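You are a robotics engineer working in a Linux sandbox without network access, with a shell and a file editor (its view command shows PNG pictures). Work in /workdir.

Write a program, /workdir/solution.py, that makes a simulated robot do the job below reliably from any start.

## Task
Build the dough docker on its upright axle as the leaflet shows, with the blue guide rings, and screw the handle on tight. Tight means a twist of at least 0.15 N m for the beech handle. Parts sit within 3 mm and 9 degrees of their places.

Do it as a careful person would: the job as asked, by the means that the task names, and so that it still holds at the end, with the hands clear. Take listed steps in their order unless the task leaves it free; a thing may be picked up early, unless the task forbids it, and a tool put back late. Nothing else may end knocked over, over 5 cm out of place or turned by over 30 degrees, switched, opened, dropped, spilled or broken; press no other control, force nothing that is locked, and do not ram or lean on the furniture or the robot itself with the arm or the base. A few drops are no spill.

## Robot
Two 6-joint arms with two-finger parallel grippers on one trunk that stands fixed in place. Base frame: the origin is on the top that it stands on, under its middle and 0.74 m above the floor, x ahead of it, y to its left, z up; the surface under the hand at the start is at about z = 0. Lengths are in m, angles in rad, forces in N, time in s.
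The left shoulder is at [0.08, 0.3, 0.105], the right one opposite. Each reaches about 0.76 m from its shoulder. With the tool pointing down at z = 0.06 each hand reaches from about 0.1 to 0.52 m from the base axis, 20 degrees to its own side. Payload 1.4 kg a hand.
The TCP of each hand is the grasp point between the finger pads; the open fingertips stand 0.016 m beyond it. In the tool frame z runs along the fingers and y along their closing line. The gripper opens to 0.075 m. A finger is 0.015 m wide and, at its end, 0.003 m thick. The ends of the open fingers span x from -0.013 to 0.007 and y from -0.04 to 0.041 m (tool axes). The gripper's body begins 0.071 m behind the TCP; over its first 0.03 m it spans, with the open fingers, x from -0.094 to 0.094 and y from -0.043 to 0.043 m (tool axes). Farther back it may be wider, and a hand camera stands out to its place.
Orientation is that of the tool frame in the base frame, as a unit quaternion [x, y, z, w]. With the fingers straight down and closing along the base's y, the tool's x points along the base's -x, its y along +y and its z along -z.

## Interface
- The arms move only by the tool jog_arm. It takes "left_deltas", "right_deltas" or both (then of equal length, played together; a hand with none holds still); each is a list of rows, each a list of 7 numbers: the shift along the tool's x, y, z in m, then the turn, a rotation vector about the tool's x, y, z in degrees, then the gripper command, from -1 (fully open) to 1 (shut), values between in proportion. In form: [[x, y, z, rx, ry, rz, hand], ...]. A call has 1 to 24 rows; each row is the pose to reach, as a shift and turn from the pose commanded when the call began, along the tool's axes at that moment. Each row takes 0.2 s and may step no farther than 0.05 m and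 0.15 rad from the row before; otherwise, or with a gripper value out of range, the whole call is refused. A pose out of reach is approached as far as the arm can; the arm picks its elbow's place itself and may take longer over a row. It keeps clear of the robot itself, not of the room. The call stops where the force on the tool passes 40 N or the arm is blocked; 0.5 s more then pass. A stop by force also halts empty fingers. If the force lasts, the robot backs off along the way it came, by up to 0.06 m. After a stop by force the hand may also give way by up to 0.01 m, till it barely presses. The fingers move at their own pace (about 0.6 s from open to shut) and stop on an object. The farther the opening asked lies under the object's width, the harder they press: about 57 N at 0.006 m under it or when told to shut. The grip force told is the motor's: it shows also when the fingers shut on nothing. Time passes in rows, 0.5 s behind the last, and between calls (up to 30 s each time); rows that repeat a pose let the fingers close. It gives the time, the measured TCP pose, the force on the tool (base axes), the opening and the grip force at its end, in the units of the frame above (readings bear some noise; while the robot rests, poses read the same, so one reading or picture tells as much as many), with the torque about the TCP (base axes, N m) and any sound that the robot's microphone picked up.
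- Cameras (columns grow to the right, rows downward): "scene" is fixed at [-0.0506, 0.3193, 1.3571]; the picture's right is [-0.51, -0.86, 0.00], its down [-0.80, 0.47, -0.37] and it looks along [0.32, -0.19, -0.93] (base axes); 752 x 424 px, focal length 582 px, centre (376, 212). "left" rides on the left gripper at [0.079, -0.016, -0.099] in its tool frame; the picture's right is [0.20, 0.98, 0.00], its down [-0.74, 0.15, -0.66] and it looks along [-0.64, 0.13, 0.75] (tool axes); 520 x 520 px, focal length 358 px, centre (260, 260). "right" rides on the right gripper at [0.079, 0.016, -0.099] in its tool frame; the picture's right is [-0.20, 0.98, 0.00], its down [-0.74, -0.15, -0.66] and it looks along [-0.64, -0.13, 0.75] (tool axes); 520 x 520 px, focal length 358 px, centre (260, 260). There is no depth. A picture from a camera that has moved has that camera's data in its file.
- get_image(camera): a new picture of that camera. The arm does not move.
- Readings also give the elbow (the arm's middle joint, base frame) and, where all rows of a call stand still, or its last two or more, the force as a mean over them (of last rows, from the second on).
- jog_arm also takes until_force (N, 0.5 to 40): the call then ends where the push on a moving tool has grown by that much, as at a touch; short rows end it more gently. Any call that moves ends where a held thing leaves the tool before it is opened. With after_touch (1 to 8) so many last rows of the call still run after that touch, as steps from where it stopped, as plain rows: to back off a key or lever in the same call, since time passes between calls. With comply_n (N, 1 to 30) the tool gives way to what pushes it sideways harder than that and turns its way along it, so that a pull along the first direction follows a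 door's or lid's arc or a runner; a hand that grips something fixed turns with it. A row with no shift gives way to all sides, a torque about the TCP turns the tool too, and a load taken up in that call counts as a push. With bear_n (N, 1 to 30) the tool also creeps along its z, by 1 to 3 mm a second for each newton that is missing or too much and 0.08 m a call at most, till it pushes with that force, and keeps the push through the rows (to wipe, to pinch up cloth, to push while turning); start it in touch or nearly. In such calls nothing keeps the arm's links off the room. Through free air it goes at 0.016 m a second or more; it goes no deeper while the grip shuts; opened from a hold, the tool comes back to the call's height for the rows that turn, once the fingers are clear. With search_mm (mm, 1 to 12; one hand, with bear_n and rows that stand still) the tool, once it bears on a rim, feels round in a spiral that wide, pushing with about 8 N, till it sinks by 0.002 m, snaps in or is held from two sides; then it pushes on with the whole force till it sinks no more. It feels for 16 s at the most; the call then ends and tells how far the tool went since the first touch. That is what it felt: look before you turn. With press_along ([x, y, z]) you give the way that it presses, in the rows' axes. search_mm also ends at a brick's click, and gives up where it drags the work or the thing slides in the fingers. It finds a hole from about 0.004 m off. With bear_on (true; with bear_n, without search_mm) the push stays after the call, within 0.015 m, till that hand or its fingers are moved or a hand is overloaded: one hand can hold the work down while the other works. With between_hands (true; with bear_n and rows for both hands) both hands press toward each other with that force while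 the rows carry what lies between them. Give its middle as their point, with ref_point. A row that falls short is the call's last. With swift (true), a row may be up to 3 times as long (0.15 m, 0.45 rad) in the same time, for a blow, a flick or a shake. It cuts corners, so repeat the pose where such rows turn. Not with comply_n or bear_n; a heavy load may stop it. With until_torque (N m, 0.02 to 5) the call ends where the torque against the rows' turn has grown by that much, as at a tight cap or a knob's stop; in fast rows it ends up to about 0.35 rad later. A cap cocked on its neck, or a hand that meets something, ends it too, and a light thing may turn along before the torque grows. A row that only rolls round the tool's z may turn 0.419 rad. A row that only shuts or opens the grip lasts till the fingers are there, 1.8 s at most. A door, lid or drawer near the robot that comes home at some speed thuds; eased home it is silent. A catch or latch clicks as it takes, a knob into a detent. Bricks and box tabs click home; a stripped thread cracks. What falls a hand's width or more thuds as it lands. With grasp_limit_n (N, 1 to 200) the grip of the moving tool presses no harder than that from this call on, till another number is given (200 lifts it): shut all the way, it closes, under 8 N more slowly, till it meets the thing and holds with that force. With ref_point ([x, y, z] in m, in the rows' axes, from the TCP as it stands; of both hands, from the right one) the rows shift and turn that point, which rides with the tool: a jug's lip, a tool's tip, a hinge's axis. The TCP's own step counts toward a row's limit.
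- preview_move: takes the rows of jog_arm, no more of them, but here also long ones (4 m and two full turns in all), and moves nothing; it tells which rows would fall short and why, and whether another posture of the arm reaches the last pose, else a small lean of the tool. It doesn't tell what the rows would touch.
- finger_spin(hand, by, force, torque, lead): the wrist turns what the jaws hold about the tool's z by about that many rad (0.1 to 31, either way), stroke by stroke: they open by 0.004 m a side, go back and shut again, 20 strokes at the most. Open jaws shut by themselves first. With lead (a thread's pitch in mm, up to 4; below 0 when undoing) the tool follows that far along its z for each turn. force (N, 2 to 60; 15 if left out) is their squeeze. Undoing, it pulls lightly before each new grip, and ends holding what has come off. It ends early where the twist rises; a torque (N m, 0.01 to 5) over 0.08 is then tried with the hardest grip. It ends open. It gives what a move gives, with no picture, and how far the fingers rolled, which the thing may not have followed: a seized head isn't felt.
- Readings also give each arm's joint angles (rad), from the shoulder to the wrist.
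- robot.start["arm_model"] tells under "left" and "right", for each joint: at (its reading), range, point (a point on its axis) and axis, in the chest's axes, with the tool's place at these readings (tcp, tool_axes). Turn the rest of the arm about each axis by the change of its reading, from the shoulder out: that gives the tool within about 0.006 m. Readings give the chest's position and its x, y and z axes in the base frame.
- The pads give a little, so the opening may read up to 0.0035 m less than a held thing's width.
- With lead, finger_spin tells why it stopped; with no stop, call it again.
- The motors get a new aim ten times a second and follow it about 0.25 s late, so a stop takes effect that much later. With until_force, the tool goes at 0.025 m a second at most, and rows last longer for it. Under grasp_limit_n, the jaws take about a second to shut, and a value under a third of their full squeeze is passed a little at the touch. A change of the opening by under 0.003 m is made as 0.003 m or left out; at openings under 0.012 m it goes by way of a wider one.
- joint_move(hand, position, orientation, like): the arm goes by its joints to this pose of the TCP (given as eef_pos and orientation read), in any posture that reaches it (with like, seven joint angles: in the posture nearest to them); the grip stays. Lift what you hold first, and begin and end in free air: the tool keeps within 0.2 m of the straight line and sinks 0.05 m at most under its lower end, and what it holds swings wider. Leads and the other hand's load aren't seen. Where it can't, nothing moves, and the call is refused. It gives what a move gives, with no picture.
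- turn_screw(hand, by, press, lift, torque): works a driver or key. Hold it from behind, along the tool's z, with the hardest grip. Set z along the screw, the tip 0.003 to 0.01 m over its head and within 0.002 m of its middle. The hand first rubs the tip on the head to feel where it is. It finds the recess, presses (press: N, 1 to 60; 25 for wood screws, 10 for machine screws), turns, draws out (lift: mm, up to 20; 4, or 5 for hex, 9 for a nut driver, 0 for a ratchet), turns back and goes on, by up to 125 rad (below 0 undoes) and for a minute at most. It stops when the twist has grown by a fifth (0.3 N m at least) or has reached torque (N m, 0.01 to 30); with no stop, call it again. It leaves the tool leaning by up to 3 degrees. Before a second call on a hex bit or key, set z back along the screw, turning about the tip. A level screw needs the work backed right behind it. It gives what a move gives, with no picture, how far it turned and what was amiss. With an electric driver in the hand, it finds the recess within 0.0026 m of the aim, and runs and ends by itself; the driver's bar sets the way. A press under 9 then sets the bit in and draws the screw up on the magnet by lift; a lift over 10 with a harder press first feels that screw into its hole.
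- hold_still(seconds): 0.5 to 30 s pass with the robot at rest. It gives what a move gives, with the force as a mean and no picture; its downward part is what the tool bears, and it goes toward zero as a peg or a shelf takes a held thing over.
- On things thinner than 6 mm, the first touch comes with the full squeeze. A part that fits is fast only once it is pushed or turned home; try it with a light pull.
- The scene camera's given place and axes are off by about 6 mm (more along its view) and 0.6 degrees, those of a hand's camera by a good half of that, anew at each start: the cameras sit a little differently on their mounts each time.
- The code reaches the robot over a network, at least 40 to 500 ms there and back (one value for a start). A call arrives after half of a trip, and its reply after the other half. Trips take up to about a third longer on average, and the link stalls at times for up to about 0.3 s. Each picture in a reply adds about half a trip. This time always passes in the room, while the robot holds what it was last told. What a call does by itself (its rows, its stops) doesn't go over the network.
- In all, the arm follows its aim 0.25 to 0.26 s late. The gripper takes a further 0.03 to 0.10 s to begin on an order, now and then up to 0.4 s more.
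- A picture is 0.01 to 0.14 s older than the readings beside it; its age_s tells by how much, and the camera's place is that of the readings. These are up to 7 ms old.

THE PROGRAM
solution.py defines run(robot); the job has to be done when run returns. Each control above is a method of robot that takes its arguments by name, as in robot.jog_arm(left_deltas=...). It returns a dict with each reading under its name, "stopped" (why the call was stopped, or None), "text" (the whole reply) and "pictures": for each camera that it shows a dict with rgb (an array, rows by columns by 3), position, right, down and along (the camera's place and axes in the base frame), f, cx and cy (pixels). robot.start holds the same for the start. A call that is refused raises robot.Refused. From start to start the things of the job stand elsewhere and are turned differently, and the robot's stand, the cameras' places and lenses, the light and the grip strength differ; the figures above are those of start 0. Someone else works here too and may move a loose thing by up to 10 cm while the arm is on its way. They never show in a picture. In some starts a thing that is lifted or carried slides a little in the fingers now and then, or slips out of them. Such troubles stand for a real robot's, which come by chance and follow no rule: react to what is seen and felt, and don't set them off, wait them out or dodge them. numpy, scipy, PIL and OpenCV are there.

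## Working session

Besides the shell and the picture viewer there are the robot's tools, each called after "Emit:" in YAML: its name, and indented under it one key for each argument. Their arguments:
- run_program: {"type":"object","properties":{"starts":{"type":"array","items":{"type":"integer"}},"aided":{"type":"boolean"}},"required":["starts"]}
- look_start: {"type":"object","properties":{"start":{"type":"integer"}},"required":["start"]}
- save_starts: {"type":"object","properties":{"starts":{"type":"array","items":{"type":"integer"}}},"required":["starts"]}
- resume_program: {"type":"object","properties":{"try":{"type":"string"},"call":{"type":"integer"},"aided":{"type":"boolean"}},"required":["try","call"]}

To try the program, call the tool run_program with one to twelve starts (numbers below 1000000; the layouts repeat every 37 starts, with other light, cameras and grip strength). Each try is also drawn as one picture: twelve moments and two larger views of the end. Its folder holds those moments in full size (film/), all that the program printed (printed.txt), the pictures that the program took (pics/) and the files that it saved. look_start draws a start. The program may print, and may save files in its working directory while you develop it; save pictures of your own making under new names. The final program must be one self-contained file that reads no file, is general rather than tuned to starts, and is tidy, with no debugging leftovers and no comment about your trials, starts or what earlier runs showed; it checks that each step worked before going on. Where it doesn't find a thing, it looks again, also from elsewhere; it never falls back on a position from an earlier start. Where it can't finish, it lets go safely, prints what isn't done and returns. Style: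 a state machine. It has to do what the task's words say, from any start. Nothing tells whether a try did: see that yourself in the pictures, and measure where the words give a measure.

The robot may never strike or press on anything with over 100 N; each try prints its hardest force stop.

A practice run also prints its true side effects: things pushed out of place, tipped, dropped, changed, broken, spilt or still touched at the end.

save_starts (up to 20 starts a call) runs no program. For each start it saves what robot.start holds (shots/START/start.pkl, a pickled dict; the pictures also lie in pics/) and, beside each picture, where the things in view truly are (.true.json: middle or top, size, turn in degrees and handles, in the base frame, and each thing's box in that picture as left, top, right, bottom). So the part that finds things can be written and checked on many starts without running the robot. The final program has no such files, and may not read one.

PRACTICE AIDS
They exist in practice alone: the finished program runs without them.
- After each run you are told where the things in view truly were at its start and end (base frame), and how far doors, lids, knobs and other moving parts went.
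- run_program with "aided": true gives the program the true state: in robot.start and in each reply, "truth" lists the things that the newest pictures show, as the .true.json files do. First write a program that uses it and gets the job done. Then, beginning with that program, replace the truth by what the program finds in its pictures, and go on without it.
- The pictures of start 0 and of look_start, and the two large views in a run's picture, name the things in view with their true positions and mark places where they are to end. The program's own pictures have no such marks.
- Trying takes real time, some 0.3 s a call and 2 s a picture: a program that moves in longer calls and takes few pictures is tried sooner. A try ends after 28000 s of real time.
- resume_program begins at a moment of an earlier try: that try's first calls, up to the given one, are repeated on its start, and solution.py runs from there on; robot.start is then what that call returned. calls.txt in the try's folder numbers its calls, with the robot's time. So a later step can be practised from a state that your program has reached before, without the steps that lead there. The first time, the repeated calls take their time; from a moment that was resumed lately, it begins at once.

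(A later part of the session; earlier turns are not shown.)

```bash
cd /workdir/dev/src; cat 1_base.py 3_arm.py
```

```text
"""Builds the dough docker on its upright axle and screws its handle on.

The hand cameras find the parts and, from the same pictures, calibrate the arms. The wrists
cannot point straight down as high as the axle's tip, so each part is gripped with a leaning
hand, and the handle is turned in strokes that swing the whole hand round the axle.
Poses are pairs (position, rotation matrix) in the base frame; lengths are in metres.
"""
from collections import namedtuple
from enum import Enum, auto

import cv2
import numpy as np
from scipy.ndimage import distance_transform_edt, map_coordinates
from scipy.optimize import least_squares
from scipy.sparse.csgraph import dijkstra
from scipy.spatial.transform import Rotation

UP = np.array([0.0, 0.0, 1.0])
DEG = np.pi / 180

# span is the width to grip, radius that of the outline which is measured in pictures, and
# feature the mix of red, green and blue in which the part stands out from its surroundings.
Disc = namedtuple("Disc", "span radius height colour feature")
DISCS = {
    "blue ring": Disc(0.056, 0.0278, 0.011, "blue", (-1, 0, 1)),
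    "red ring": Disc(0.060, 0.0298, 0.011, "red", (1, -1.3, 0)),
    "wheel": Disc(0.054, 0.02065, 0.014, "white", (-0.3, 0, 1.3)),
    "spacer": Disc(0.024, 0.01195, 0.011, "dark", (-1, -0.3, 0)),
    "collar": Disc(0.021, 0.0105, 0.010, "brass", (0.7, 0.5, -1.9)),
}
STACK = ["blue ring", "wheel", "spacer", "wheel", "spacer", "wheel", "spacer", "wheel", "blue ring", "collar"]
BORE = 0.0056
SEAT_Z, SHOULDER_Z, TIP_Z = 0.077, 0.198, 0.211
SHAFT_RADIUS, TIP_RADIUS = 0.005, 0.004
HANDLE_LENGTH, HANDLE_RADIUS, FERRULE_LENGTH = 0.072, 0.015, 0.012

HANDLE_FLATS, THREAD_PITCH = 0.026, 0.00125
OPENING = 0.075


class Trouble(Exception):
    """A step cannot be done."""


class Stopped(Trouble):
    """An arm has not got to where it was sent."""


def rot(vector):
    return Rotation.from_rotvec(vector).as_matrix()


def rotvec(matrix):
    return Rotation.from_matrix(matrix).as_rotvec()


def norm(vector):
    return np.linalg.norm(vector, axis=-1)


def unit(vector):
    return vector / np.maximum(norm(vector), 1e-12)[..., None]


def wrap(angle):
    return (angle + np.pi) % (2 * np.pi) - np.pi


def heading(yaw):
    return np.stack([np.cos(yaw), np.sin(yaw), np.zeros_like(yaw)], -1)


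def azimuth(vector):
    return np.arctan2(vector[..., 1], vector[..., 0])


def circle(radius, z=0.0, count=12):
    return radius * heading(np.linspace(0, 2 * np.pi, count, endpoint=False)) + z * UP


def grid(*axes):
    return np.stack(np.meshgrid(*axes, indexing="ij"), -1).reshape(-1, len(axes))


def apply(matrix, vector):
    return np.einsum("...ij,...j->...i", matrix, vector)


def leaning(yaw, lean):
    """The tool pointing down, leant towards the heading yaw, with its closing line level."""
    yaw, lean = np.broadcast_arrays(yaw, lean)
    return Rotation.from_euler("ZY", np.stack([yaw, -lean], -1)).as_matrix() @ np.diag([-1.0, 1.0, -1.0])


def turn_onto(start, end):
    """The least rotation that takes one unit vector to another."""
    axis = np.cross(start, end)
    return rot(unit(axis) * np.arctan2(norm(axis), start @ end))


# ---------------------------------------------------------------- cameras and arms

class SceneCamera:
    """The fixed camera; its errors are a small shift and turn."""

    spread = np.array([0.006] * 3 + [0.6 * DEG] * 3)

    def __init__(self):
        self.errors, self.wood = np.zeros(6), None

    def reading(self, position, axes):
        return np.append(position, rotvec(axes))

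    def place(self, readings, errors):
        return readings[:, :3] + errors[:3], rot(errors[3:]) @ rot(readings[:, 3:])


class Linkage:
    """An arm's kinematics in angles of its own: azimuth, three pitches, wrist swing and roll."""

    def __init__(self, model, chest):
        joints = [0, 1, 3, 4, 5, 6]
        points, axes = np.array(model["point"])[joints] + chest, unit(np.array(model["axis"])[joints])
        tcp, tool = np.array(model["tcp"]) + chest, rot(rotvec(np.array(model["tool_axes"]).T))
        wrist = points[5] + axes[5] * ((points[4] - points[5]) @ axes[5])
        self.base = points[0] * [1, 1, 0]
        self.shoulder = np.array([norm(points[1, :2] - self.base[:2]), points[1, 2]])
        self.lengths = norm(np.diff([points[1], points[2], points[3], wrist], axis=0))
        self.wrist = tool.T @ (wrist - tcp)
        angles = self.angles(tcp, tool)
        side = np.cross(UP, heading(angles[0]))
        senses = np.sign((axes * [UP, side, side, side, heading(angles[0]), -tool[:, 2]]).sum(1))
        ranges = np.array(model["range"])[joints] - np.array(model["at"])[joints, None]
        self.low, self.high = np.sort(angles[:, None] + senses[:, None] * ranges).T

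    def angles(self, position, rotation):
        """The angles for a pose, or NaN where it is too far."""
        wrist = position + rotation @ self.wrist - self.base
        turn = azimuth(wrist)
        local = np.swapaxes(rot(turn[..., None] * UP), -1, -2) @ rotation * [-1, 1, -1]
        pitch = np.pi + np.arctan2(local[..., 0, 2], local[..., 2, 2])
        swing, roll = -np.arcsin(np.clip(local[..., 1, 2], -1, 1)), np.arctan2(local[..., 1, 0], local[..., 1, 1])
        upper, fore, hand = self.lengths
        out = norm(wrist[..., :2]) - self.shoulder[0] - hand * np.sin(pitch)
        up = wrist[..., 2] - self.shoulder[1] - hand * np.cos(pitch)
        cosine = (out ** 2 + up ** 2 - upper ** 2 - fore ** 2) / (2 * upper * fore)
        elbow = np.arccos(np.where(abs(cosine) < 1, cosine, np.nan))
        lift = np.arctan2(out, up) - np.arctan2(fore * np.sin(elbow), upper + fore * np.cos(elbow))
        return np.stack([turn, lift, elbow, pitch - lift - elbow, swing, roll], -1)

    def chain(self, angles):
        """The tool's pose, and the shoulder, elbow, forearm's end and wrist."""
        out, pitches = heading(angles[..., 0])[..., None, :], np.cumsum(angles[..., 1:4], -1)[..., None]
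        links = self.lengths[:, None] * (out * np.sin(pitches) + UP * np.cos(pitches))
        shoulder = self.base + out * self.shoulder[0] + UP * self.shoulder[1]
        points = np.cumsum(np.concatenate([shoulder, links], -2), -2)
        euler = np.stack([pitches[..., 2, 0] - np.pi, angles[..., 4], angles[..., 5]], -1)
        rotation = rot(angles[..., :1] * UP) @ Rotation.from_euler("YXZ", euler).as_matrix() * [-1, 1, -1]
        return points[..., 3, :] - rotation @ self.wrist, rotation, points

    def margin(self, angles):
        """How far the angles are from the nearest joint limit or a stretched elbow."""
        room = np.minimum(angles - self.low, self.high - angles).min(-1)
        return np.nan_to_num(np.minimum(room, angles[..., 2] - 0.3), nan=-1.0)


# Spheres (x, y, z, radius) in the tool frame; a finger's y counts from its inner face.
FINGER_SPHERES = np.array([[0.004, 0.001, 0.0135, 0.003], [-0.004, 0.001, 0.013, 0.0035], [-0.003, 0.0, 0.0, 0.008],
                           [-0.01, 0.0, -0.018, 0.014], [-0.013, 0.006, -0.043, 0.02], [-0.05, 0.012, -0.048, 0.017],
                           [-0.08, 0.02, -0.054, 0.014]])
HAND_SPHERES = np.array([[x, y, -0.082, 0.022] for x in (-0.012, -0.045, -0.078) for y in (-0.03, 0.0, 0.03)]
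                        + [[-0.044, 0, -0.12, 0.034], [-0.044, 0, -0.16, 0.034], [0.01, 0, -0.12, 0.01],
                           [0.035, 0, -0.118, 0.01], [0.06, 0, -0.116, 0.012]])
FINGER_HULL = np.array([[-0.046, 0, -0.055], [-0.021, 0, -0.004], [-0.007, 0, 0.016], [0.007, 0, 0.016],
                        [0.007, 0.003, 0.016], [0.007, 0.025, -0.05], [0.007, 0.025, -0.066], [0.007, 0, -0.066]])
# The open fingertips as the left hand's camera sees them from its nominal mount.
FINGERTIP_OUTLINES = [np.array([[114.4, 235.8], [121.6, 228.9], [155.0, 190.4], [161.8, 191.5], [161.1, 217.8], [153.9, 259.4]]),
                      np.array([[342.2, 289.9], [346.8, 249.2], [356.4, 227.2], [363.4, 226.8], [392.8, 273.2]])]
MOUNT = np.array([0.07893, -0.01638, -0.0996])
MOUNT_AXES = np.array([[0.204, 0.979, 0.0], [-0.7385, 0.1538, -0.6565], [-0.6427, 0.1339, 0.7543]]).T


class Arm:
    """One arm with its camera. All poses that go in or out are true ones, not the motors' readings."""

    # Errors: joint offsets, sag, play of the first joint, the foot's shift and tilt, the camera's mount.
    spread = np.array([1.0 * DEG] * 3 + [2.5 * DEG] * 3 + [2 * DEG] * 4 + [0.15 * DEG] + [0.008] * 3
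                      + [0.5 * DEG] * 2 + [0.003] * 3 + [0.35 * DEG] * 3)

    def __init__(self, robot, side):
        self.robot, self.side = robot, side
        self.links = Linkage(robot.start["arm_model"][side], np.array(robot.start["chest position"]))
        self.base = self.links.base
        self.mirror = np.array([1.0, 1.0 if side == "left" else -1.0, 1.0])
        self.mount = MOUNT * self.mirror
        self.mount_axes = rot(rotvec(self.mirror[:, None] * MOUNT_AXES * self.mirror[[1, 0, 2]]))
        self.errors, self.wood, self.fingertips = np.zeros(len(self.spread)), None, None
        self.offsets, self.play, self.read_angles = [], 0.0, None
        self.opening, self.load = OPENING, np.zeros((0, 4))
        self.take(robot.start)
        self.aim, self.trim = self.read, np.zeros(6)

    # -- what the arm and its camera really do

    def take(self, reply):
        self.read = np.array(reply[self.side + "_eef_pos"]), Rotation.from_quat(reply[self.side + "_orientation"]).as_matrix()
        self.force, self.moment = np.array(reply[self.side + "_force"]), np.array(reply[self.side + "_moment"])
        self.width = reply[self.side + "_grip_width"]
        angles = self.links.angles(*self.read)
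        if self.read_angles is not None:
            self.play = float(np.clip(self.play + (angles[0] - self.read_angles[0]) / (0.3 * DEG), -1, 1))
        self.read_angles = angles

    def reading(self, position, axes):
        """The joint angles behind a picture's camera place, which reads a little off the TCP's."""
        rotation = axes @ self.mount_axes.T
        position = position - rotation @ self.mount
        self.offsets.append(position - self.read[0])
        return np.append(self.links.angles(position, rotation), self.play)

    def bent(self, readings, errors):
        """The true tool poses for rows of read angles and play."""
        angles = readings[..., :6].copy()
        position, rotation, points = self.links.chain(angles)
        levers = (position + rotation @ [-0.04, 0, -0.1])[..., None, :] - points
        out = heading(angles[..., 0])[..., None, :]
        sag = np.concatenate([(levers * out).sum(-1)[..., :3], (levers * np.cross(UP, out)).sum(-1)[..., 3:]], -1)
        angles += errors[:6]
        angles[..., 1:5] += errors[6:10] * sag
        angles[..., 0] += errors[10] * readings[..., 6]
        position, rotation, _ = self.links.chain(angles)
        tilt = rot([*errors[14:16], 0])
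        return (position - self.base) @ tilt.T + self.base + errors[11:14], tilt @ rotation

    def camera_in_tool(self, errors):
        return self.mount + errors[16:19], rot(errors[19:22]) @ self.mount_axes

    def place(self, readings, errors):
        position, rotation = self.bent(readings, errors)
        mount, axes = self.camera_in_tool(errors)
        return position + rotation @ mount, rotation @ axes

    def true(self, position, rotation, play=0.0):
        angles = self.links.angles(position + np.mean(self.offsets or [np.zeros(3)], 0), rotation)
        return self.bent(np.concatenate([angles, np.full_like(angles[..., :1], play)], -1), self.errors)

    @property
    def pose(self):
        return self.true(*self.read, self.play)

    def as_read(self, position, rotation):
        """What the motors read at true poses; NaN where these are out of reach."""
        read = position, rotation
        for _ in range(2):
            reachable = np.isfinite(self.links.angles(*read)).all(-1)[..., None]
            usable = np.where(reachable, read[0], self.read[0]), np.where(reachable[..., None], read[1], self.read[1])
            true = self.true(*usable)
            read = usable[0] + position - true[0], rotation @ np.swapaxes(true[1], -1, -2) @ usable[1]
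        return read

    def angles(self, position, rotation):
        return self.links.angles(*self.as_read(position, rotation))

    def spheres(self, angles, opening=None, load=None):
        """Centres and radii of spheres round the load, the fingers, the hand and the arm, in this order."""
        opening, load = self.width if opening is None else opening, self.load if load is None else load
        fingers = ((FINGER_SPHERES + [0, opening / 2, 0, 0])[:, None] * [[1, 1, 1, 1], [1, -1, 1, 1]]).reshape(-1, 4)
        local = np.vstack([load, fingers, HAND_SPHERES, [*(1.1 * self.mount), 0.023]])
        position, rotation = self.bent(np.concatenate([angles, np.zeros_like(angles[..., :1])], -1), self.errors)
        hand = position[..., None, :] + local[:, :3] @ np.swapaxes(rotation, -1, -2)
        points = self.links.chain(angles)[2] + self.errors[11:14]
        shoulder, elbow, end, wrist = np.moveaxis(points, -2, 0)
        motor = wrist + 0.065 * np.cross(wrist - end, np.cross(UP, heading(angles[..., 0]))) / self.links.lengths[2]
        arm = [motor, wrist, end] + [end + (elbow - end) * t for t in (0.25, 0.5, 0.75, 1.0)]
        arm += [elbow + (shoulder - elbow) * t for t in (0.2, 0.4, 0.6, 0.8, 1.0)]
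        radii = np.append(local[:, 3], [0.04, 0.04, 0.045, 0.035, 0.035, 0.04, 0.06, 0.05, 0.04, 0.04, 0.04, 0.05])
        return np.concatenate([hand, np.stack(arm, -2)], -2), radii

    def hide_fingers(self, view):
        position, rotation = self.bent(view.reading, self.errors)
        for side in (1, -1):
            hull = view.project(position + (FINGER_HULL + [0, self.width / 2, 0]) * [1, side, 1] @ rotation.T)
            cv2.fillConvexPoly(view.hidden, cv2.convexHull(np.round(hull).astype(np.int32)), 1)
        view.hidden[405:] = 1
        view.hidden = cv2.dilate(view.hidden, np.ones((5, 5) if self.fingertips is not None else (41, 41), np.uint8))

    def find_fingertips(self, views):
        """Measures where the open fingertips stand in the pictures, which fixes the camera's mount."""
        image = np.percentile([view.rgb[..., 0] for view in views], 75, axis=0).astype(np.float32)
        image = image if self.side == "left" else image[:, ::-1].copy()
        found = []
        for outline, side in zip(FINGERTIP_OUTLINES, (-1, 1)):
            counts = (norm(np.diff(outline, axis=0)) / 2).astype(int)
            pixels = np.vstack([a + (b - a) * (np.arange(n)[:, None] + 0.5) / n for a, b, n in zip(outline, outline[1:], counts)])
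            normals = np.repeat(unit(np.diff(outline, axis=0))[:, ::-1] * [1, -1], counts, 0)
            shifts = grid(np.arange(-26.0, 27), np.arange(-26.0, 27))
            inner, outer = ((pixels + shifts[:, None] + step * normals).astype(int) for step in (-2, 2))
            contrast = np.log((image[outer[..., 1], outer[..., 0]] + 5) / (image[inner[..., 1], inner[..., 0]] + 5))
            shift = shifts[np.tanh(3 * contrast).sum(1).argmax()]
            for reach in (3, 2, 2):
                offsets, strength = find_edges(-image, pixels + shift, normals, reach)
                weighted = normals.T * np.clip(strength, 0.01, 20) / (1 + offsets ** 2)
                shift = shift + np.linalg.solve(weighted @ normals, weighted @ offsets)
            point = np.array([0.003, side * OPENING / 2, 0.012]) * self.mirror
            local = (point - self.mount) @ self.mount_axes
            found.append((point, local[:2] / local[2] + shift * self.mirror[[1, 0]] / views[0].f))
        self.fingertips = [np.array(column) for column in zip(*found)]

    # -- moving

    def send(self, poses, **options):
        """Plays poses, given as the motors read them, one a row."""
        grip = float(np.clip(1 - 2 * self.opening / OPENING, -1, 1))
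        for first in range(0, len(poses), 24):
            batch, (position, rotation) = poses[first:first + 24], self.aim
            rows = [[*(rotation.T @ (p - position)).tolist(), *(rotvec(rotation.T @ r) / DEG).tolist(), grip] for p, r in batch]
            reply = self.robot.jog_arm(**{self.side + "_deltas": rows}, **options)
            self.take(reply)
            self.aim = batch[-1]
            if reply["stopped"]:
                self.aim, self.trim = self.read, np.zeros(6)
                raise Stopped(f"the {self.side} arm was {reply['stopped']}")
            if norm(self.aim[0] - self.read[0]) > 0.04:
                raise Stopped(f"the {self.side} arm fell short")

    def follow(self, poses, step=0.03, turn=0.11):
        """Moves through read poses, by at most step and turn a row."""
        poses = [self.aim, *poses]
        costs = [max(norm(b[0] - a[0]) / step, norm(rotvec(b[1] @ a[1].T)) / turn, 1e-6) for a, b in zip(poses, poses[1:])]
        run, rows = np.append(0, np.cumsum(costs)), []
        for at in np.linspace(0, run[-1], int(np.ceil(run[-1])) + 1)[1:]:
            index = min(np.searchsorted(run, at), len(costs)) - 1
            (p, r), (next_p, next_r), part = poses[index], poses[index + 1], (at - run[index]) / costs[index]
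            rows.append((p + (next_p - p) * part, rot(rotvec(next_r @ r.T) * part) @ r))
        self.send(rows)

    def move(self, *poses, **options):
        """Moves in straight lines through true poses, keeping the trim against the joints' friction."""
        angles = np.array([self.angles(*pose) for pose in poses]) + self.trim
        if self.links.margin(angles).min() < -0.03:
            raise Trouble(f"the {self.side} arm cannot reach")
        self.follow(list(zip(*self.links.chain(angles)[:2])), **options)

    def miss(self, pose, point=np.zeros(3)):
        """How far a point that rides with the tool still is from where a pose would put it."""
        position, rotation = self.pose
        return pose[0] - position + (pose[1] - rotation) @ point

    def correct(self, pose, point=np.zeros(3)):
        """Trims the next moves by most of the present miss, mainly with the big joints."""
        positions, rotations, _ = self.links.chain(self.read_angles + np.vstack([np.zeros(6), np.eye(6) * 1e-4]))
        points = positions + rotations @ point
        slopes = np.hstack([points[1:] - points[0], 0.04 * rotvec(rotations[1:] @ rotations[0].T)]) / 1e-4
        miss = np.append(self.miss(pose, point), 0.04 * rotvec(pose[1] @ self.pose[1].T))
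        step = np.linalg.solve(slopes @ slopes.T + np.diag([0.02, 0.02, 0.02, 0.06, 0.06, 0.06]) ** 2, slopes @ miss)
        self.trim = np.clip(self.trim + 0.85 * step, -3 * DEG, 3 * DEG)

    def sink(self, pose, heights, point=np.zeros(3)):
        """Comes down over a pose in steps, so that friction stays the same while the misses are trimmed away."""
        for height in heights:
            stage = pose[0] + height * UP, pose[1]
            self.move(stage, step=0.012)
            miss = self.miss(stage, point)  #DBG
            self.correct(stage, point)
        dbg("   sink", height, (miss * 1e3).round(1))  #DBG

    def grip(self, opening, force=200):
        self.opening = opening
        self.send([self.aim] * 3, grasp_limit_n=force)
```

```bash
cd /workdir/dev/src; cat 2_vision.py
```

```text
# ---------------------------------------------------------------- pictures

def ramp(value, zero, one):
    return np.clip((value - zero) / (one - zero), 0, 1)


class View:
    """One picture, with the calibrated place of its camera and a mask of what the robot hides."""

    def __init__(self, picture, camera):
        self.camera = camera
        self.rgb = picture["rgb"]
        self.f, self.centre = picture["f"], np.array([picture["cx"], picture["cy"]])
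        axes = np.array([picture["right"], picture["down"], picture["along"]]).T
        self.reading = camera.reading(np.array(picture["position"]), rot(rotvec(axes)))
        self.size = np.array(self.rgb.shape[1::-1])
        self.hidden = np.zeros(self.rgb.shape[:2], np.uint8)
        self.sightings = []
        self.update()

    def update(self):
        position, axes = self.camera.place(self.reading[None], self.camera.errors)
        self.position, self.axes = position[0], axes[0]

    def project(self, points):
        local = (points - self.position) @ self.axes
        return local[..., :2] / np.maximum(local[..., 2:], 1e-3) * self.f + self.centre

    def ray(self, pixel):
        flat = (pixel - self.centre) / self.f
        return unit(np.concatenate([flat, np.ones_like(flat[..., :1])], -1)) @ self.axes.T

    def at_height(self, pixel, z):
        ray = self.ray(pixel)
        return self.position + ray * (z - self.position[2]) / np.minimum(ray[..., 2:], -1e-3)

    def pixels(self, points):
        """Rows and columns of the points, and whether each lies in the free part of the picture."""
        pixel = self.project(points)
        index = np.clip(pixel, 0, self.size - 1).astype(int)
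        where = index[..., 1], index[..., 0]
        return where, (pixel > 2).all(-1) & (pixel < self.size - 2).all(-1) & (self.hidden[where] == 0)

    def hide_spheres(self, centres, radii):
        depth = (centres - self.position) @ self.axes[:, 2]
        for pixel, z, radius in zip(self.project(centres), depth, radii):
            if z > 1.5 * radius:
                cv2.circle(self.hidden, np.round(pixel).astype(int).tolist(), int(self.f * radius / z), 1, -1)

    def classify(self):
        """Rates each pixel for each colour, measured against the wood of the table top."""
        logs = np.log(cv2.GaussianBlur(self.rgb.astype(np.float32), (0, 0), 0.6) + 4)
        red, green, blue = logs.transpose(2, 0, 1)
        tones = np.stack([logs.mean(2), red - blue, green - (red + blue) / 2], -1)
        where, free = self.pixels(grid(np.arange(0.1, 0.55, 0.01), np.arange(-0.4, 0.7, 0.01), [0.0]))
        wood = tones[where][free]
        wood = wood[(wood[:, 1] > 0.22) & (wood[:, 1] < 0.7)]
        if len(wood) > 150 or (self.camera.wood is None and len(wood)):
            self.camera.wood = np.median(wood, 0)
        if self.camera.wood is None:
            self.camera.wood = np.median(tones, (0, 1))
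        light, warm, lime = (tones - self.camera.wood).transpose(2, 0, 1)
        grey = ramp(warm, -0.08, -0.18) * ramp(warm, -0.75, -0.6)
        colours = {
            "table": ramp(abs(warm), 0.16, 0.09) * ramp(abs(lime), 0.09, 0.05) * ramp(light, -0.8, -0.55),
            "blue": ramp(warm, -0.55, -0.85),
            "red": ramp(lime, -0.18, -0.36),
            "white": grey * ramp(light, -0.02, 0.16),
            "grey": grey,
            "dark": ramp(light, -0.3, -0.6) * ramp(warm, 0.1, -0.05) * ramp(warm, -0.8, -0.6),
            "brass": ramp(warm + 2 * lime, 0.3, 0.6) * ramp(lime, -0.02, 0.04),
            "beech": ramp(warm, 0.05, 0.13) * ramp(warm, 0.6, 0.45) * ramp(abs(lime), 0.14, 0.08),
        }
        self.colours = {name: (255 * value).astype(np.uint8) for name, value in colours.items()}

    def tones(self):
        """Lightness and warmth, in which steel and beech stand out from the table."""
        return np.log(self.rgb.astype(np.float32) + 4) @ np.float32([[15, 15, 15], [90, 0, -90]]).T

    def steepness(self, points):
        return np.clip(-unit(points - self.position)[..., 2], 0, 1)

    def share(self, colour, points):
        """The mean rating for a colour over the visible points, and the share that is visible."""
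        where, free = self.pixels(points)
        return (self.colours[colour][where] * free).sum(-1) / 255 / np.maximum(free.sum(-1), 1), free.mean(-1)


def profiles(image, pixels, normals, offsets):
    places = (pixels[:, None] + normals[:, None] * offsets[:, None] - 0.5).astype(np.float32)
    return cv2.remap(image, places[..., 0], places[..., 1], cv2.INTER_CUBIC, borderMode=cv2.BORDER_REPLICATE)


def find_edges(image, pixels, normals, reach):
    """Offset and strength of the best edge on each normal: a fall, or in colour pictures any change."""
    offsets = np.arange(-reach - 1, reach + 1.01, 0.5)
    values = profiles(image, pixels, normals, offsets)
    fall, offsets = values[:, :-2] - values[:, 2:], offsets[1:-1]
    if fall.ndim == 3:
        fall = norm(fall)
    best = np.clip(np.argmax(fall * np.exp(-0.5 * (offsets / reach) ** 2), 1), 1, len(offsets) - 2)
    before, peak, after = (fall[np.arange(len(best)), best + step] for step in (-1, 0, 1))
    shift = np.clip(0.5 * (before - after) / np.minimum(before - 2 * peak + after, -1e-6), -1, 1)
    return offsets[best] + 0.5 * shift, peak


def outward(view, points, tangents, away):
    """Picture normals of a curve in space, signed like the directions 'away'."""
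    pixels = view.project(points)
    along = unit(view.project(points + 1e-4 * tangents) - pixels)
    normals = np.stack([along[:, 1], -along[:, 0]], 1)
    return normals * np.sign((normals * (view.project(points + 1e-4 * away) - pixels)).sum(1))[:, None]


def silhouette(view, points, count=72):
    """Evenly spaced points on the outline of a convex body, with their outward picture normals."""
    pixels = view.project(points)
    hull = cv2.convexHull(pixels.astype(np.float32), returnPoints=False)[:, 0]
    hull = np.append(hull, hull[0])
    run = np.append(0, np.cumsum(norm(np.diff(pixels[hull], axis=0))))
    steps = np.linspace(0, run[-1], count, endpoint=False)
    points = np.stack([np.interp(steps, run, points[hull, i]) for i in range(3)], 1)
    return points, outward(view, points, unit(np.roll(points, -1, 0) - np.roll(points, 1, 0)), points - points.mean(0))


def disc_outline(view, kind, centre, axis):
    """The edges by which a disc is measured: a wheel's upper face and bore, otherwise the silhouette."""
    disc, frame = DISCS[kind], turn_onto(UP, axis)
    if kind == "wheel":
        away = np.vstack([circle(1, count=60), -circle(1, count=24)]) @ frame.T
        radii = np.repeat([disc.radius, -BORE], [60, 24])[:, None]
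        points = centre + away * radii + axis * disc.height / 2
        return points, outward(view, points, np.cross(axis, away), away)
    rims = [circle(disc.radius - inset, side * (disc.height / 2 - 0.001 + inset), 60)
            for side in (1, -1) for inset in (0, 0.001)]
    return silhouette(view, centre + np.vstack(rims) @ frame.T)


Fit = namedtuple("Fit", "centre axis quality")


def fit_outline(view, image, outline, centre, axis, moves, reaches=(4, 2.5, 1.5, 1.5)):
    """Moves a body till its outline lies on the picture's edges.

    Each row of moves is one standard deviation of a shift and a turn that the body may make.
    The quality is the share of the visible outline that ends on a clear edge.
    """
    amounts, start, start_axis = np.zeros(len(moves)), centre, axis
    for reach in reaches:
        points, normals = outline(centre, axis)
        free = view.pixels(points)[1]
        if free.mean() < 0.3:
            return Fit(centre, axis, 0.0)
        points, normals = points[free], normals[free]
        pixels = view.project(points)
        offsets, strength = find_edges(image, pixels, normals, reach)
        moved = points + 1e-3 * (moves[:, None, :3] + np.cross(moves[:, None, 3:], points - centre))
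        slopes = 1e3 * ((view.project(moved) - pixels) * normals).sum(-1).T
        weights = trust = np.clip(strength / max(np.median(strength), 3.0), 0, 1.2) ** 2
        for _ in range(5):
            weighted = slopes.T * weights
            step = np.linalg.solve(weighted @ slopes + np.eye(len(moves)), weighted @ offsets - amounts)
            misses = offsets - slopes @ step
            weights = trust / (1 + (misses / (0.3 * reach)) ** 2)
        amounts += step
        centre, axis = start + amounts @ moves[:, :3], rot(amounts @ moves[:, 3:]) @ start_axis
    return Fit(centre, axis, float(np.mean((abs(misses) < 0.8) & (strength > 5))))


# Where a point of known height is seen, how far off it looks and by what share that may be wrong.
Sighting = namedtuple("Sighting", "view kind z pixel distance vagueness")


def sight_discs(view):
    """Finds the discs that lie flat on the table."""
    found = []
    for kind, disc in DISCS.items():
        mask = ((view.colours[disc.colour] > 110) & (view.hidden == 0)).astype(np.uint8)
        mask = cv2.morphologyEx(mask, cv2.MORPH_CLOSE, np.ones((3, 3), np.uint8))
        for blob in cv2.findContours(mask, cv2.RETR_EXTERNAL, cv2.CHAIN_APPROX_SIMPLE)[0]:
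            if len(blob) < 5:
                continue
            moments = cv2.moments(cv2.convexHull(blob))
            if moments["m00"] < 8:
                continue
            pixel = np.array([moments["m10"], moments["m01"]]) / moments["m00"] + 0.5
            sighting = sight_disc(view, kind, pixel, moments["m00"])
            if sighting and all(norm(sighting.pixel - other.pixel) > 3 for other in found):
                found.append(sighting)
    return found


def sight_disc(view, kind, pixel, area):
    """Checks a blob for the size, outline and surroundings of a disc on the table."""
    disc = DISCS[kind]
    if view.ray(pixel)[2] > -0.25:
        return None
    centre = view.at_height(pixel, disc.height * (0.8 if kind == "wheel" else 0.5))
    centre[2] = disc.height / 2
    points = disc_outline(view, kind, centre, UP)[0]
    outline = view.project(points).astype(np.float32)
    if not 0.3 < area / cv2.contourArea(cv2.convexHull(outline)) < 2.6 or view.pixels(points)[1].mean() < 0.85:
        return None
    distance, width = norm(centre - view.position), np.ptp(outline, axis=0).max()
    moves = np.hstack([np.diag([0.01, 0.01, 0.05 * distance]) @ turn_onto(UP, view.ray(pixel)).T, np.zeros((3, 3))])
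    fit = fit_part(view, kind, centre, UP, moves, reaches=(2 + round(width / 10), 2 + round(width / 40), 1.5, 1.5))
    pixel, ranged = view.project(fit.centre), norm(fit.centre - view.position)
    around = view.share("table", centre * [1, 1, 0] + circle(disc.span / 2 + 0.012, count=24))[0]
    inside = view.share(disc.colour, fit.centre + circle(0.75 * disc.radius, 0.4 * disc.height))[0]
    bored = kind != "wheel" or view.share("white", fit.centre + circle(0.3 * BORE, disc.height / 2))[0] < 0.5
    if fit.quality > 0.6 and abs(np.log(ranged / distance)) < 0.16 and around > 0.45 and inside > 0.35 and bored:
        return Sighting(view, kind, disc.height / 2, pixel, ranged, 0.005 + 0.3 * ranged / view.f / disc.radius)
    return None


def handle_outline(view, centre, axis):
    """The edges by which the handle is measured from its side: the ferrule's band and the wood's flanks."""
    end = centre - axis * HANDLE_LENGTH / 2
    side = unit(np.cross(axis, end - view.position))
    near = np.cross(axis, side)
    graze = np.arccos(HANDLE_RADIUS / ((view.position - end) @ near))
    arc = np.linspace(-0.8, 0.8, 20)[:, None] * graze
    rim = np.cos(arc) * near + np.sin(arc) * side
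    flanks = np.repeat([np.cos(graze) * near + np.sin(graze) * side * sense for sense in (1, -1)], 22, 0)
    rises = np.tile(np.append(np.linspace(0.0015, 0.011, 14), np.linspace(0.015, 0.036, 8)), 2)[:, None]
    points = end + np.vstack([rim * HANDLE_RADIUS + axis * 0.0007, rim * HANDLE_RADIUS + axis * FERRULE_LENGTH,
                              flanks * np.where(rises < FERRULE_LENGTH, HANDLE_RADIUS, 0.0142) + axis * rises])
    tangents = np.vstack([np.cross(axis, rim)] * 2 + [np.tile(axis, (len(flanks), 1))])
    return points, outward(view, points, tangents, np.vstack([np.tile(axis, (2 * len(rim), 1)), flanks]))


def fit_part(view, kind, centre, axis, moves, **options):
    if kind == "handle":
        return fit_outline(view, view.tones(), lambda *pose: handle_outline(view, *pose), centre, axis, moves, **options)
    image = view.rgb @ np.float32(DISCS[kind].feature)
    return fit_outline(view, image, lambda *pose: disc_outline(view, kind, *pose), centre, axis, moves, **options)


def axle_outline(view, tip, axis, length):
    """Both sides of the axle's upper end and the crown of its tip."""
    side = unit(np.cross(axis, tip - view.position))
    depths = np.append(np.linspace(0.002, 0.011, 8), np.linspace(0.016, max(length, 0.017), 24))
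    away = np.repeat([side, -side], len(depths), 0)
    depths = np.tile(depths, 2)[:, None]
    points = tip - axis * depths + away * np.where(depths < TIP_Z - SHOULDER_Z, TIP_RADIUS, SHAFT_RADIUS)
    rims = np.vstack([circle(TIP_RADIUS - 0.001, 0, 24), circle(TIP_RADIUS, -0.001, 24), circle(TIP_RADIUS, -0.008, 24)])
    crown, normals = silhouette(view, tip + rims, 40)
    top = np.argsort(normals @ (view.project(tip - 0.001 * axis) - view.project(tip)))[:10]
    return np.vstack([points, crown[top]]), np.vstack([outward(view, points, axis, away), normals[top]])


def sight_tip(view, tip, length, reach):
    """Finds the axle's tip within a reach of where it is expected; length is how much of the axle is bare."""
    points, normals = axle_outline(view, tip, UP, length)
    if view.pixels(points)[1].mean() < 0.9:
        return None
    distance = norm(tip - view.position)
    image = view.tones()
    across = unit(np.cross(UP, tip - view.position))
    along = unit(np.cross(tip - view.position, across))
    best = tip
    for direction, span, groups in ((across, reach, [slice(0, 32), slice(32, 64)]),
                                    (along, 0.6 * reach, [slice(0, 8), slice(32, 40), slice(64, 69), slice(69, 74)])):
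        shifts = np.arange(-span, span, 0.4 * distance / view.f)[:, None] * direction
        pixels = view.project(points + (best - tip) + shifts[:, None]).reshape(-1, 2)
        values = profiles(image, pixels, np.tile(normals, (len(shifts), 1)), np.array([-1.0, 1.0]))
        change = np.tanh(norm(values[:, 0] - values[:, 1]) / 10).reshape(len(shifts), -1)
        best = best + shifts[np.prod([change[:, group].mean(1) for group in groups], 0).argmax()]
    moves = np.array([[*0.001 * across, 0, 0, 0], [*0.001 * along, 0, 0, 0], [0, 0, 0, *0.02 * np.cross(UP, across)]])
    fit = fit_outline(view, image, lambda *pose: axle_outline(view, *pose, length), best, UP, moves, reaches=(2, 1.5, 1.5))
    view.dbg_fit = fit  #DBG
    return Sighting(view, "tip", TIP_Z, view.project(fit.centre), distance, 1.0) if fit.quality > 0.75 else None


def match(views, template, places):
    """Rates places (x, y, yaw) on the table, from 0 to 1, by how well the views show a template's coloured points."""
    turns, rating = rot(places[:, 2:] * UP), np.ones(len(places))
    for colour, points in template:
        points = points @ turns.transpose(0, 2, 1) + places[:, None] * [1, 1, 0]
        shares, seen = np.transpose([view.share(colour, points) for view in views], (1, 0, 2))
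        seen = seen * [view.steepness(points[:, 0]) ** 3 for view in views]
        rating *= 0.03 + (shares * seen).sum(0) / (seen.sum(0) + 0.05)
    return rating ** (1 / len(template))


def best_match(views, template, places, step):
    """The best of the places, refined on ever finer grids round it, and its rating."""
    best = places[np.argmax(match(views, template, places))]
    for scale in (0.5, 0.2, 0.08):
        places = best + grid(*[np.arange(-2, 3)] * 3) * step * scale
        ratings = match(views, template, places)
        best = places[ratings > ratings.max() - 0.003].mean(0)
    return best, ratings.max()


STAND = [("dark", np.vstack([circle(0.022, 0.05, 8), circle(0.026, 0.02, 8)])),
         ("dark", circle(0.036, 0.005, 8)),
         ("beech", circle(0.006, 0.058, 4)),
         ("grey", circle(0.009, SEAT_Z - 0.002, 6)),
         ("table", circle(0.08, 0.0, 12))]
HANDLE = [("beech", grid([-0.015, -0.005, 0.005], [-0.008, 0, 0.008], [0.018])),
          ("beech", grid([0.015, 0.024, 0.032], [-0.008, 0, 0.008], [0.018])),
          ("grey", np.array([[-0.032, y, z] for y, z in [(0, 0.029), (-0.01, 0.025), (0.01, 0.025)]])),
          ("table", grid([-0.03, -0.01, 0.01, 0.03], [-0.022, 0.022], [0.015])),
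          ("table", grid([-0.05, 0.05], [-0.007, 0.007], [0.015]))]
```

```bash
cd /workdir/dev/src; cat 4_world.py
```

```text
# ---------------------------------------------------------------- what is known of the table

def capsule(points, start, end, radius):
    start, line = np.array(start), np.subtract(end, start)
    along = np.clip((points - start) @ line / (line @ line), 0, 1)
    return norm(points - start - along[..., None] * line) - radius


def column(across, z, top):
    """Distance to something that stands on the table, from the level distance to its side."""
    return np.hypot(np.maximum(across, 0), np.maximum(z - top, 0)) + np.minimum(np.maximum(across, z - top), 0)


def box(x, y, half_x, half_y):
    return column(abs(x) - half_x, abs(y), half_y)


def between(start, end):
    return np.linspace(start, end, int(abs(end - start).max() / 0.035) + 2)[1:]


class Thing:
    """A disc or the handle, lying on the table; the handle's yaw is its heading from the ferrule."""

    def __init__(self, kind, xy, yaw=0.0):
        self.kind, self.xy, self.yaw, self.sightings, self.present = kind, xy, yaw, [], True
        if kind in DISCS:
            self.span, self.length, self.height, self.axis = DISCS[kind].span, DISCS[kind].height, DISCS[kind].height, UP
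        else:
            self.span, self.length, self.height, self.axis = HANDLE_FLATS, HANDLE_LENGTH, 2 * HANDLE_RADIUS, heading(yaw)

    @property
    def centre(self):
        return np.append(self.xy, self.height / 2)

    def distance(self, points):
        if self.kind in DISCS:
            return column(norm(points[..., :2] - self.xy) - self.span / 2, points[..., 2], self.height)
        return capsule(points, self.centre - 0.026 * self.axis, self.centre + 0.026 * self.axis, HANDLE_RADIUS)


class World:
    """Takes pictures, and keeps the map of the table and the calibration that follow from them."""

    VOXEL, CORNER, VOXELS, TALLEST = 0.01, np.array([-0.2, -0.8, 0.0]), (100, 180, 36), 0.27

    def __init__(self, robot):
        self.robot, self.scene = robot, SceneCamera()
        self.arms = [Arm(robot, "left"), Arm(robot, "right")]
        self.views, self.things, self.random = [], [], np.random.default_rng(0)
        self.stand = self.clutter = None
        self.tip = Thing("tip", None)
        self.seat, self.axle_top = SEAT_Z, TIP_Z

    def view(self, picture, camera):
        view = View(picture, camera)
        for arm in self.arms:
            centres, radii = arm.spheres(arm.read_angles)
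            if arm is camera:
                arm.hide_fingers(view)
                centres, radii = centres[-5:], radii[-5:]
            view.hide_spheres(centres, radii)
        view.classify()
        view.bare_axle = min(TIP_Z - self.seat, 0.06) if not len(self.arms[0].load) + len(self.arms[1].load) else 0
        return view

    def picture(self, camera):
        name = "scene" if camera is self.scene else camera.side
        return self.view(self.robot.get_image(camera=name)["pictures"][name], camera)

    def look(self, camera):
        """Takes a picture and enters the discs that it shows."""
        view = self.picture(camera)
        self.enter(view)
        return view

    def enter(self, view):
        """Adds the discs that a view shows, and strikes out the things whose places it shows empty."""
        view.sightings, known = sight_discs(view), list(self.things)
        self.views.append(view)
        self.assign(view.sightings, 0.008)
        if view.camera is not self.scene and view.camera.fingertips is None:
            return
        for thing in known:
            if thing.present and all(sighting.view is not view for sighting in thing.sightings):
                bare, visible = view.share("table", thing.centre + circle(0.35 * thing.span, 0.3 * thing.height))
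                displaced = any(thing.distance(new.centre) < 0.3 * new.span for new in self.things[len(known):])
                if displaced or (bare > 0.75 and visible > 0.8 and view.steepness(thing.centre) > 0.35):
                    thing.present = False
                    dbg("gone", thing.kind, thing.xy, displaced)  #DBG

    def assign(self, sightings, gate):
        """Gives each sighting to the thing that lies within the gate of its line of sight, or to a new one."""
        for sighting in sightings:
            view, ray = sighting.view, sighting.view.ray(sighting.pixel)
            rivals = [(norm(np.cross(thing.centre - view.position, ray)), index) for index, thing in enumerate(self.things)
                      if thing.present and thing.kind == sighting.kind and all(s.view is not view for s in thing.sightings)]
            miss, index = min(rivals, default=(np.inf, None))
            if miss > gate:
                self.things.append(Thing(sighting.kind, view.at_height(sighting.pixel, sighting.z)[:2]))
                index = -1
            self.things[index].sightings.append(sighting)

    def calibrate(self, arm):
        """Sorts an arm's sightings into things afresh, with gates that narrow as the cameras come to agree."""
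        views = [view for view in self.views if view.camera is arm]
        arm.find_fingertips(views)
        for gate in (0.045, 0.02, 0.008):
            for thing in self.things:
                thing.sightings = [s for s in thing.sightings if s.view.camera is not arm]
            self.things = [thing for thing in self.things if thing.sightings or thing.kind == "handle"]
            self.assign(sorted((s for view in views for s in view.sightings), key=lambda s: s.distance), gate)
            self.adjust(softness=gate / 0.008)
        self.find_stand()
        self.find_handle(self.views)
        self.find_clutter()

    def adjust(self, softness=1.0):
        """Bundle adjustment of the arms' and cameras' errors and the things' places."""
        things = [thing for thing in [*self.things, self.tip] if len(thing.sightings) > 1]
        cameras = [*self.arms, self.scene]
        ends = np.cumsum([len(camera.spread) for camera in cameras])
        groups = []
        for camera in cameras:
            seen = [(index, s) for index, thing in enumerate(things) for s in thing.sightings if s.view.camera is camera]
            groups.append([np.array(column) for column in zip(*[
                (index, s.view.reading, s.z, (s.pixel - s.view.centre) / s.view.f, s.distance, s.view.f, s.vagueness)
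                for index, s in seen])])

        def misses(values):
            *errors, places = np.split(values, ends)
            rows = [values[:ends[-1]]]
            for camera, scaled, group in zip(cameras, errors, groups):
                if group:
                    index, readings, z, flat, distance, f, vagueness = group
                    position, axes = camera.place(readings, scaled * camera.spread)
                    points = np.column_stack([places.reshape(-1, 2)[index] / 100, z])
                    local = np.einsum("ni,nij->nj", points - position, axes)
                    miss = np.column_stack([(local[:, :2] / local[:, 2:] - flat) * f[:, None] / 0.6,
                                            (norm(local) / distance - 1) / vagueness]) / softness
                    rows.append((miss / (1 + (miss ** 2).sum(1, keepdims=True) / 6) ** 0.42).ravel())
                if camera is not self.scene and camera.fingertips is not None:
                    mount, axes = camera.camera_in_tool(scaled * camera.spread)
                    local = (camera.fingertips[0] - mount) @ axes
                    rows.append((local[:, :2] / local[:, 2:] - camera.fingertips[1]).ravel() / 0.0007)
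            return np.concatenate(rows)

        start = np.concatenate([camera.errors / camera.spread for camera in cameras] + [100 * thing.xy for thing in things])
        *errors, places = np.split(least_squares(misses, start, max_nfev=15, ftol=1e-4).x, ends)
        for camera, scaled in zip(cameras, errors):
            camera.errors = scaled * camera.spread
        for view in self.views:
            view.update()
        for thing in self.things:
            for sighting in thing.sightings[:1]:
                thing.xy = sighting.view.at_height(sighting.pixel, sighting.z)[:2]
        for thing, xy in zip(things, places.reshape(-1, 2) / 100):
            thing.xy = xy

    def find_stand(self):
        if len(self.tip.sightings) > 1:
            return
        places = grid(np.arange(0.12, 0.65, 0.01), np.arange(-0.6, 0.75, 0.01), [0.0])
        places = places[np.min([norm(places - arm.base) for arm in self.arms], 0) > 0.14]
        place, rating = best_match(self.views, STAND, places, np.array([0.01, 0.01, 0]))
        self.stand = place[:2] if rating > 0.4 else None
        dbg("stand", place, rating)  #DBG

    def find_tip(self):
        """Measures the axle's tip in the hand cameras' views, and calibrates the arms by it as well."""
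        self.tip.xy = self.stand
        views = [view for view in self.views if view.camera is not self.scene and view.bare_axle]
        for reach in (0.014, 0.005):
            sightings = (sight_tip(view, np.append(self.tip.xy, TIP_Z), view.bare_axle, reach) for view in views)
            self.tip.sightings = [sighting for sighting in sightings if sighting]
            self.adjust(softness=3)
            self.adjust()
        good = [s for s in self.tip.sightings if norm(s.view.project(np.append(self.tip.xy, TIP_Z)) - s.pixel) < 3]
        dbg("tip", self.tip.xy, [(s.view.project(np.append(self.tip.xy, TIP_Z)) - s.pixel).round(1).tolist() for s in self.tip.sightings])  #DBG
        if len(good) > 2:
            self.stand = self.tip.xy
        return good

    def find_handle(self, views):
        """Finds the handle in some views; a handle that was known elsewhere is struck out."""
        places = grid(np.arange(-0.1, 0.7, 0.008), np.arange(-0.6, 0.85, 0.008), [0.0])
        places = places[match(views, [("beech", 0.018 * UP[None])], places) > 0.5]
        if self.stand is not None:
            places = places[abs(norm(places[:, :2] - self.stand) - 0.3) < 0.25]
        if len(places):
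            places = (places[:, None] + grid([0], [0], np.arange(0, 360, 15) * DEG)).reshape(-1, 3)
            place, rating = best_match(views, HANDLE, places, np.array([0.008, 0.008, 15 * DEG]))
            dbg("handle", place * [1, 1, 1 / DEG], rating)  #DBG
            if rating > 0.75:
                for thing in self.things:
                    thing.present = thing.present and thing.kind != "handle"
                self.things.append(Thing("handle", place[:2], place[2]))

    def bare(self, points):
        """Whether the views see bare table behind the points."""
        bare = seen = 0
        for view in self.views:
            share, visible = view.share("table", points[..., None, :])
            weight = visible * view.steepness(points) ** 2
            bare, seen = bare + share * weight, seen + weight
        return bare > np.maximum(0.3 * seen, 0.08)

    def find_clutter(self):
        """Maps the distance to all unknown things: whatever is left after carving out the free lines of sight."""
        cells = grid(np.arange(self.VOXELS[0]), np.arange(self.VOXELS[1]), [0]) * self.VOXEL + self.CORNER
        covered = ~self.bare(cells)
        levels = np.array([0.02, 0.035, 0.06, 0.1, 0.15, 0.2])
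        heights = np.zeros(len(cells))
        heights[covered] = np.where(self.bare(cells[covered, None] + levels[:, None] * UP), levels, self.TALLEST).min(1)
        known = np.min([self.distances(cells, but=("table", "clutter", *self.things))]
                       + [thing.distance(cells) for thing in self.things if len(thing.sightings) != 1], 0)
        heights[(known < 0.012) | ((known < 0.035) & (heights < 0.07))] = 0
        heights = cv2.medianBlur(heights.reshape(self.VOXELS[:2]).astype(np.float32), 3)
        self.heights = heights  #DBG
        free = np.arange(self.VOXELS[2]) * self.VOXEL >= heights[..., None]
        self.clutter = (distance_transform_edt(free) - 0.8) * self.VOXEL

    def distances(self, points, but=()):
        """Distance of points from what stands on the table; 'but' lists what is left out."""
        x, y, z = np.moveaxis(points, -1, 0)
        found = [column(np.hypot(x, y) - 0.048, z, 0.07), column(np.hypot(x, y) - 0.04, z, 0.13),
                 capsule(points, [0, 0, 0.1], [-0.17, 0, 0.55], 0.026)]
        if "table" not in but:
            found.append(z)
        for arm in self.arms:
            found += [column(np.hypot(x - arm.base[0], y - arm.base[1]) - 0.042, z, 0.08),
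                      column(box(x - arm.base[0], y - arm.base[1], 0.04, 0.105), z, 0.008)]
        if self.stand is not None:
            across = norm(points[..., :2] - self.stand)
            found += [column(across - 0.039, z, 0.05), column(across - 0.058, z, 0.006)]
            if "axle" not in but:
                found += [column(across - 0.029, z, SHOULDER_Z - 0.01), column(across - HANDLE_RADIUS, z, self.axle_top)]
        found += [thing.distance(points) for thing in self.things if thing.present and thing not in but]
        if "clutter" not in but:
            found.append(z - self.TALLEST if self.clutter is None else
                         map_coordinates(self.clutter, np.moveaxis(points - self.CORNER, -1, 0) / self.VOXEL, order=1, mode="nearest"))
        return np.minimum.reduce(found)

    def clearance(self, arm, angles, but=(), **hand):
        """The least gap round an arm at rows of angles; negative where it collides or cannot reach."""
        reachable = arm.links.margin(angles) > 0.035
        gaps = np.full(len(angles), -1.0)
        if reachable.any():
            centres, radii = arm.spheres(angles[reachable], **hand)
            gap = np.minimum((self.distances(centres[:, :-6], but) - radii[:-6]).min(1),
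                             (self.distances(centres[:, -6:-3], (*but, "clutter")) - radii[-6:-3]).min(1))
            above = (centres[..., 2] - radii)[:, -len(HAND_SPHERES) - 21:].min(1)
            other = self.arms[arm is self.arms[0]]
            other_centres, other_radii = other.spheres(other.read_angles)
            apart = norm(centres[:, :, None] - other_centres[-24::2]) - radii[:, None] - other_radii[-24::2] - 0.03
            folded = norm(centres[:, :-12, None] - centres[:, None, -6:]) - radii[:-12, None] - radii[-6:]
            gaps[reachable] = np.minimum.reduce([gap, above, apart.min((1, 2)), folded.min((1, 2)) + 0.005])
        return gaps

    def route(self, arm, goal):
        """The corners of a path in joint angles from the arm's aim to the goal that keeps clear, or None."""
        ends = np.array([arm.links.angles(*arm.aim), goal])
        raised = (ends[:, None] + grid([0], [0, -0.15, -0.35, -0.6], [-0.3, 0, 0.3], [0], [0], [0])).reshape(-1, 6)
        swung = np.column_stack([raised[::-1, 0], raised[:, 1:]])
        nodes = np.vstack([ends, raised, swung, raised + np.random.default_rng(0).normal(0, 0.3, raised.shape)])
        gaps = self.clearance(arm, nodes)
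        nodes = np.vstack([ends, nodes[2:][gaps[2:] > 0.02]])
        lengths = norm((nodes[:, None] - nodes) * [1, 1, 1, 0.4, 0.4, 0.3]) + 0.2
        for _ in range(60):
            before = dijkstra(lengths, indices=1, return_predecessors=True)[1]
            if before[0] < 0:
                break
            path = [0]
            while path[-1] != 1:
                path.append(before[path[-1]])
            for a, b in zip(path, path[1:]):
                line = between(nodes[a], nodes[b])
                needed = np.maximum(gaps[:2], -0.02) - 0.003 + 0.08 * norm(line[:, None] - ends)
                if (self.clearance(arm, line) < np.minimum(needed.min(1), 0.018)).any():
                    lengths[a, b] = lengths[b, a] = np.inf
                    break
            else:
                return nodes[path]
        return None

    def travel(self, arm, goal):
        """Moves an arm to joint angles, round whatever is in the way."""
        path = self.route(arm, goal)
        if path is None:
            raise Trouble(f"the {arm.side} arm has no free way")
        arm.trim = np.zeros(6)
        for start, end in zip(path, path[1:]):
            arm.follow(list(zip(*arm.links.chain(between(start, end))[:2])))

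    def look_over(self, arm, targets, weights=1.0, since=0):
        """Takes a picture from where the hand's camera best sees those targets that it has seen least."""
        def sharpness(position, axes):
            rays = targets - position[:, None]
            local = rays @ axes
            framed = (abs(local[..., 0]) < 0.6 * local[..., 2]) & (abs(local[..., 1] + 0.36 * local[..., 2]) < 0.28 * local[..., 2])
            return framed * ramp(-unit(rays)[..., 2], 0.35, 0.8) / np.maximum(norm(rays), 0.25)

        seen = sum(sharpness(view.position[None], view.axes[None])[0] for view in self.views[since:] if view.camera is arm)
        angles = self.random.uniform([-1.3, -1.0, 0.5, 2.0, -0.8, -1.9], [1.3, 0.9, 2.4, 3.3, 0.8, 1.9], (6000, 6))
        angles[:, 0] += azimuth(targets.mean(0) - arm.base)
        angles[:, 3] -= angles[:, 1] + angles[:, 2]
        angles = angles[arm.links.margin(angles) > 0.1]
        ratings = (sharpness(*arm.place(np.pad(angles, [(0, 0), (0, 1)]), arm.errors)) * weights / (1 + seen) ** 1.5).sum(1)
        angles = angles[np.argsort(-ratings)[:600]]
        for goal in angles[self.clearance(arm, angles) > 0.04][:6]:
            if self.route(arm, goal) is not None:
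                self.travel(arm, goal)
                break
        return self.look(arm)
```

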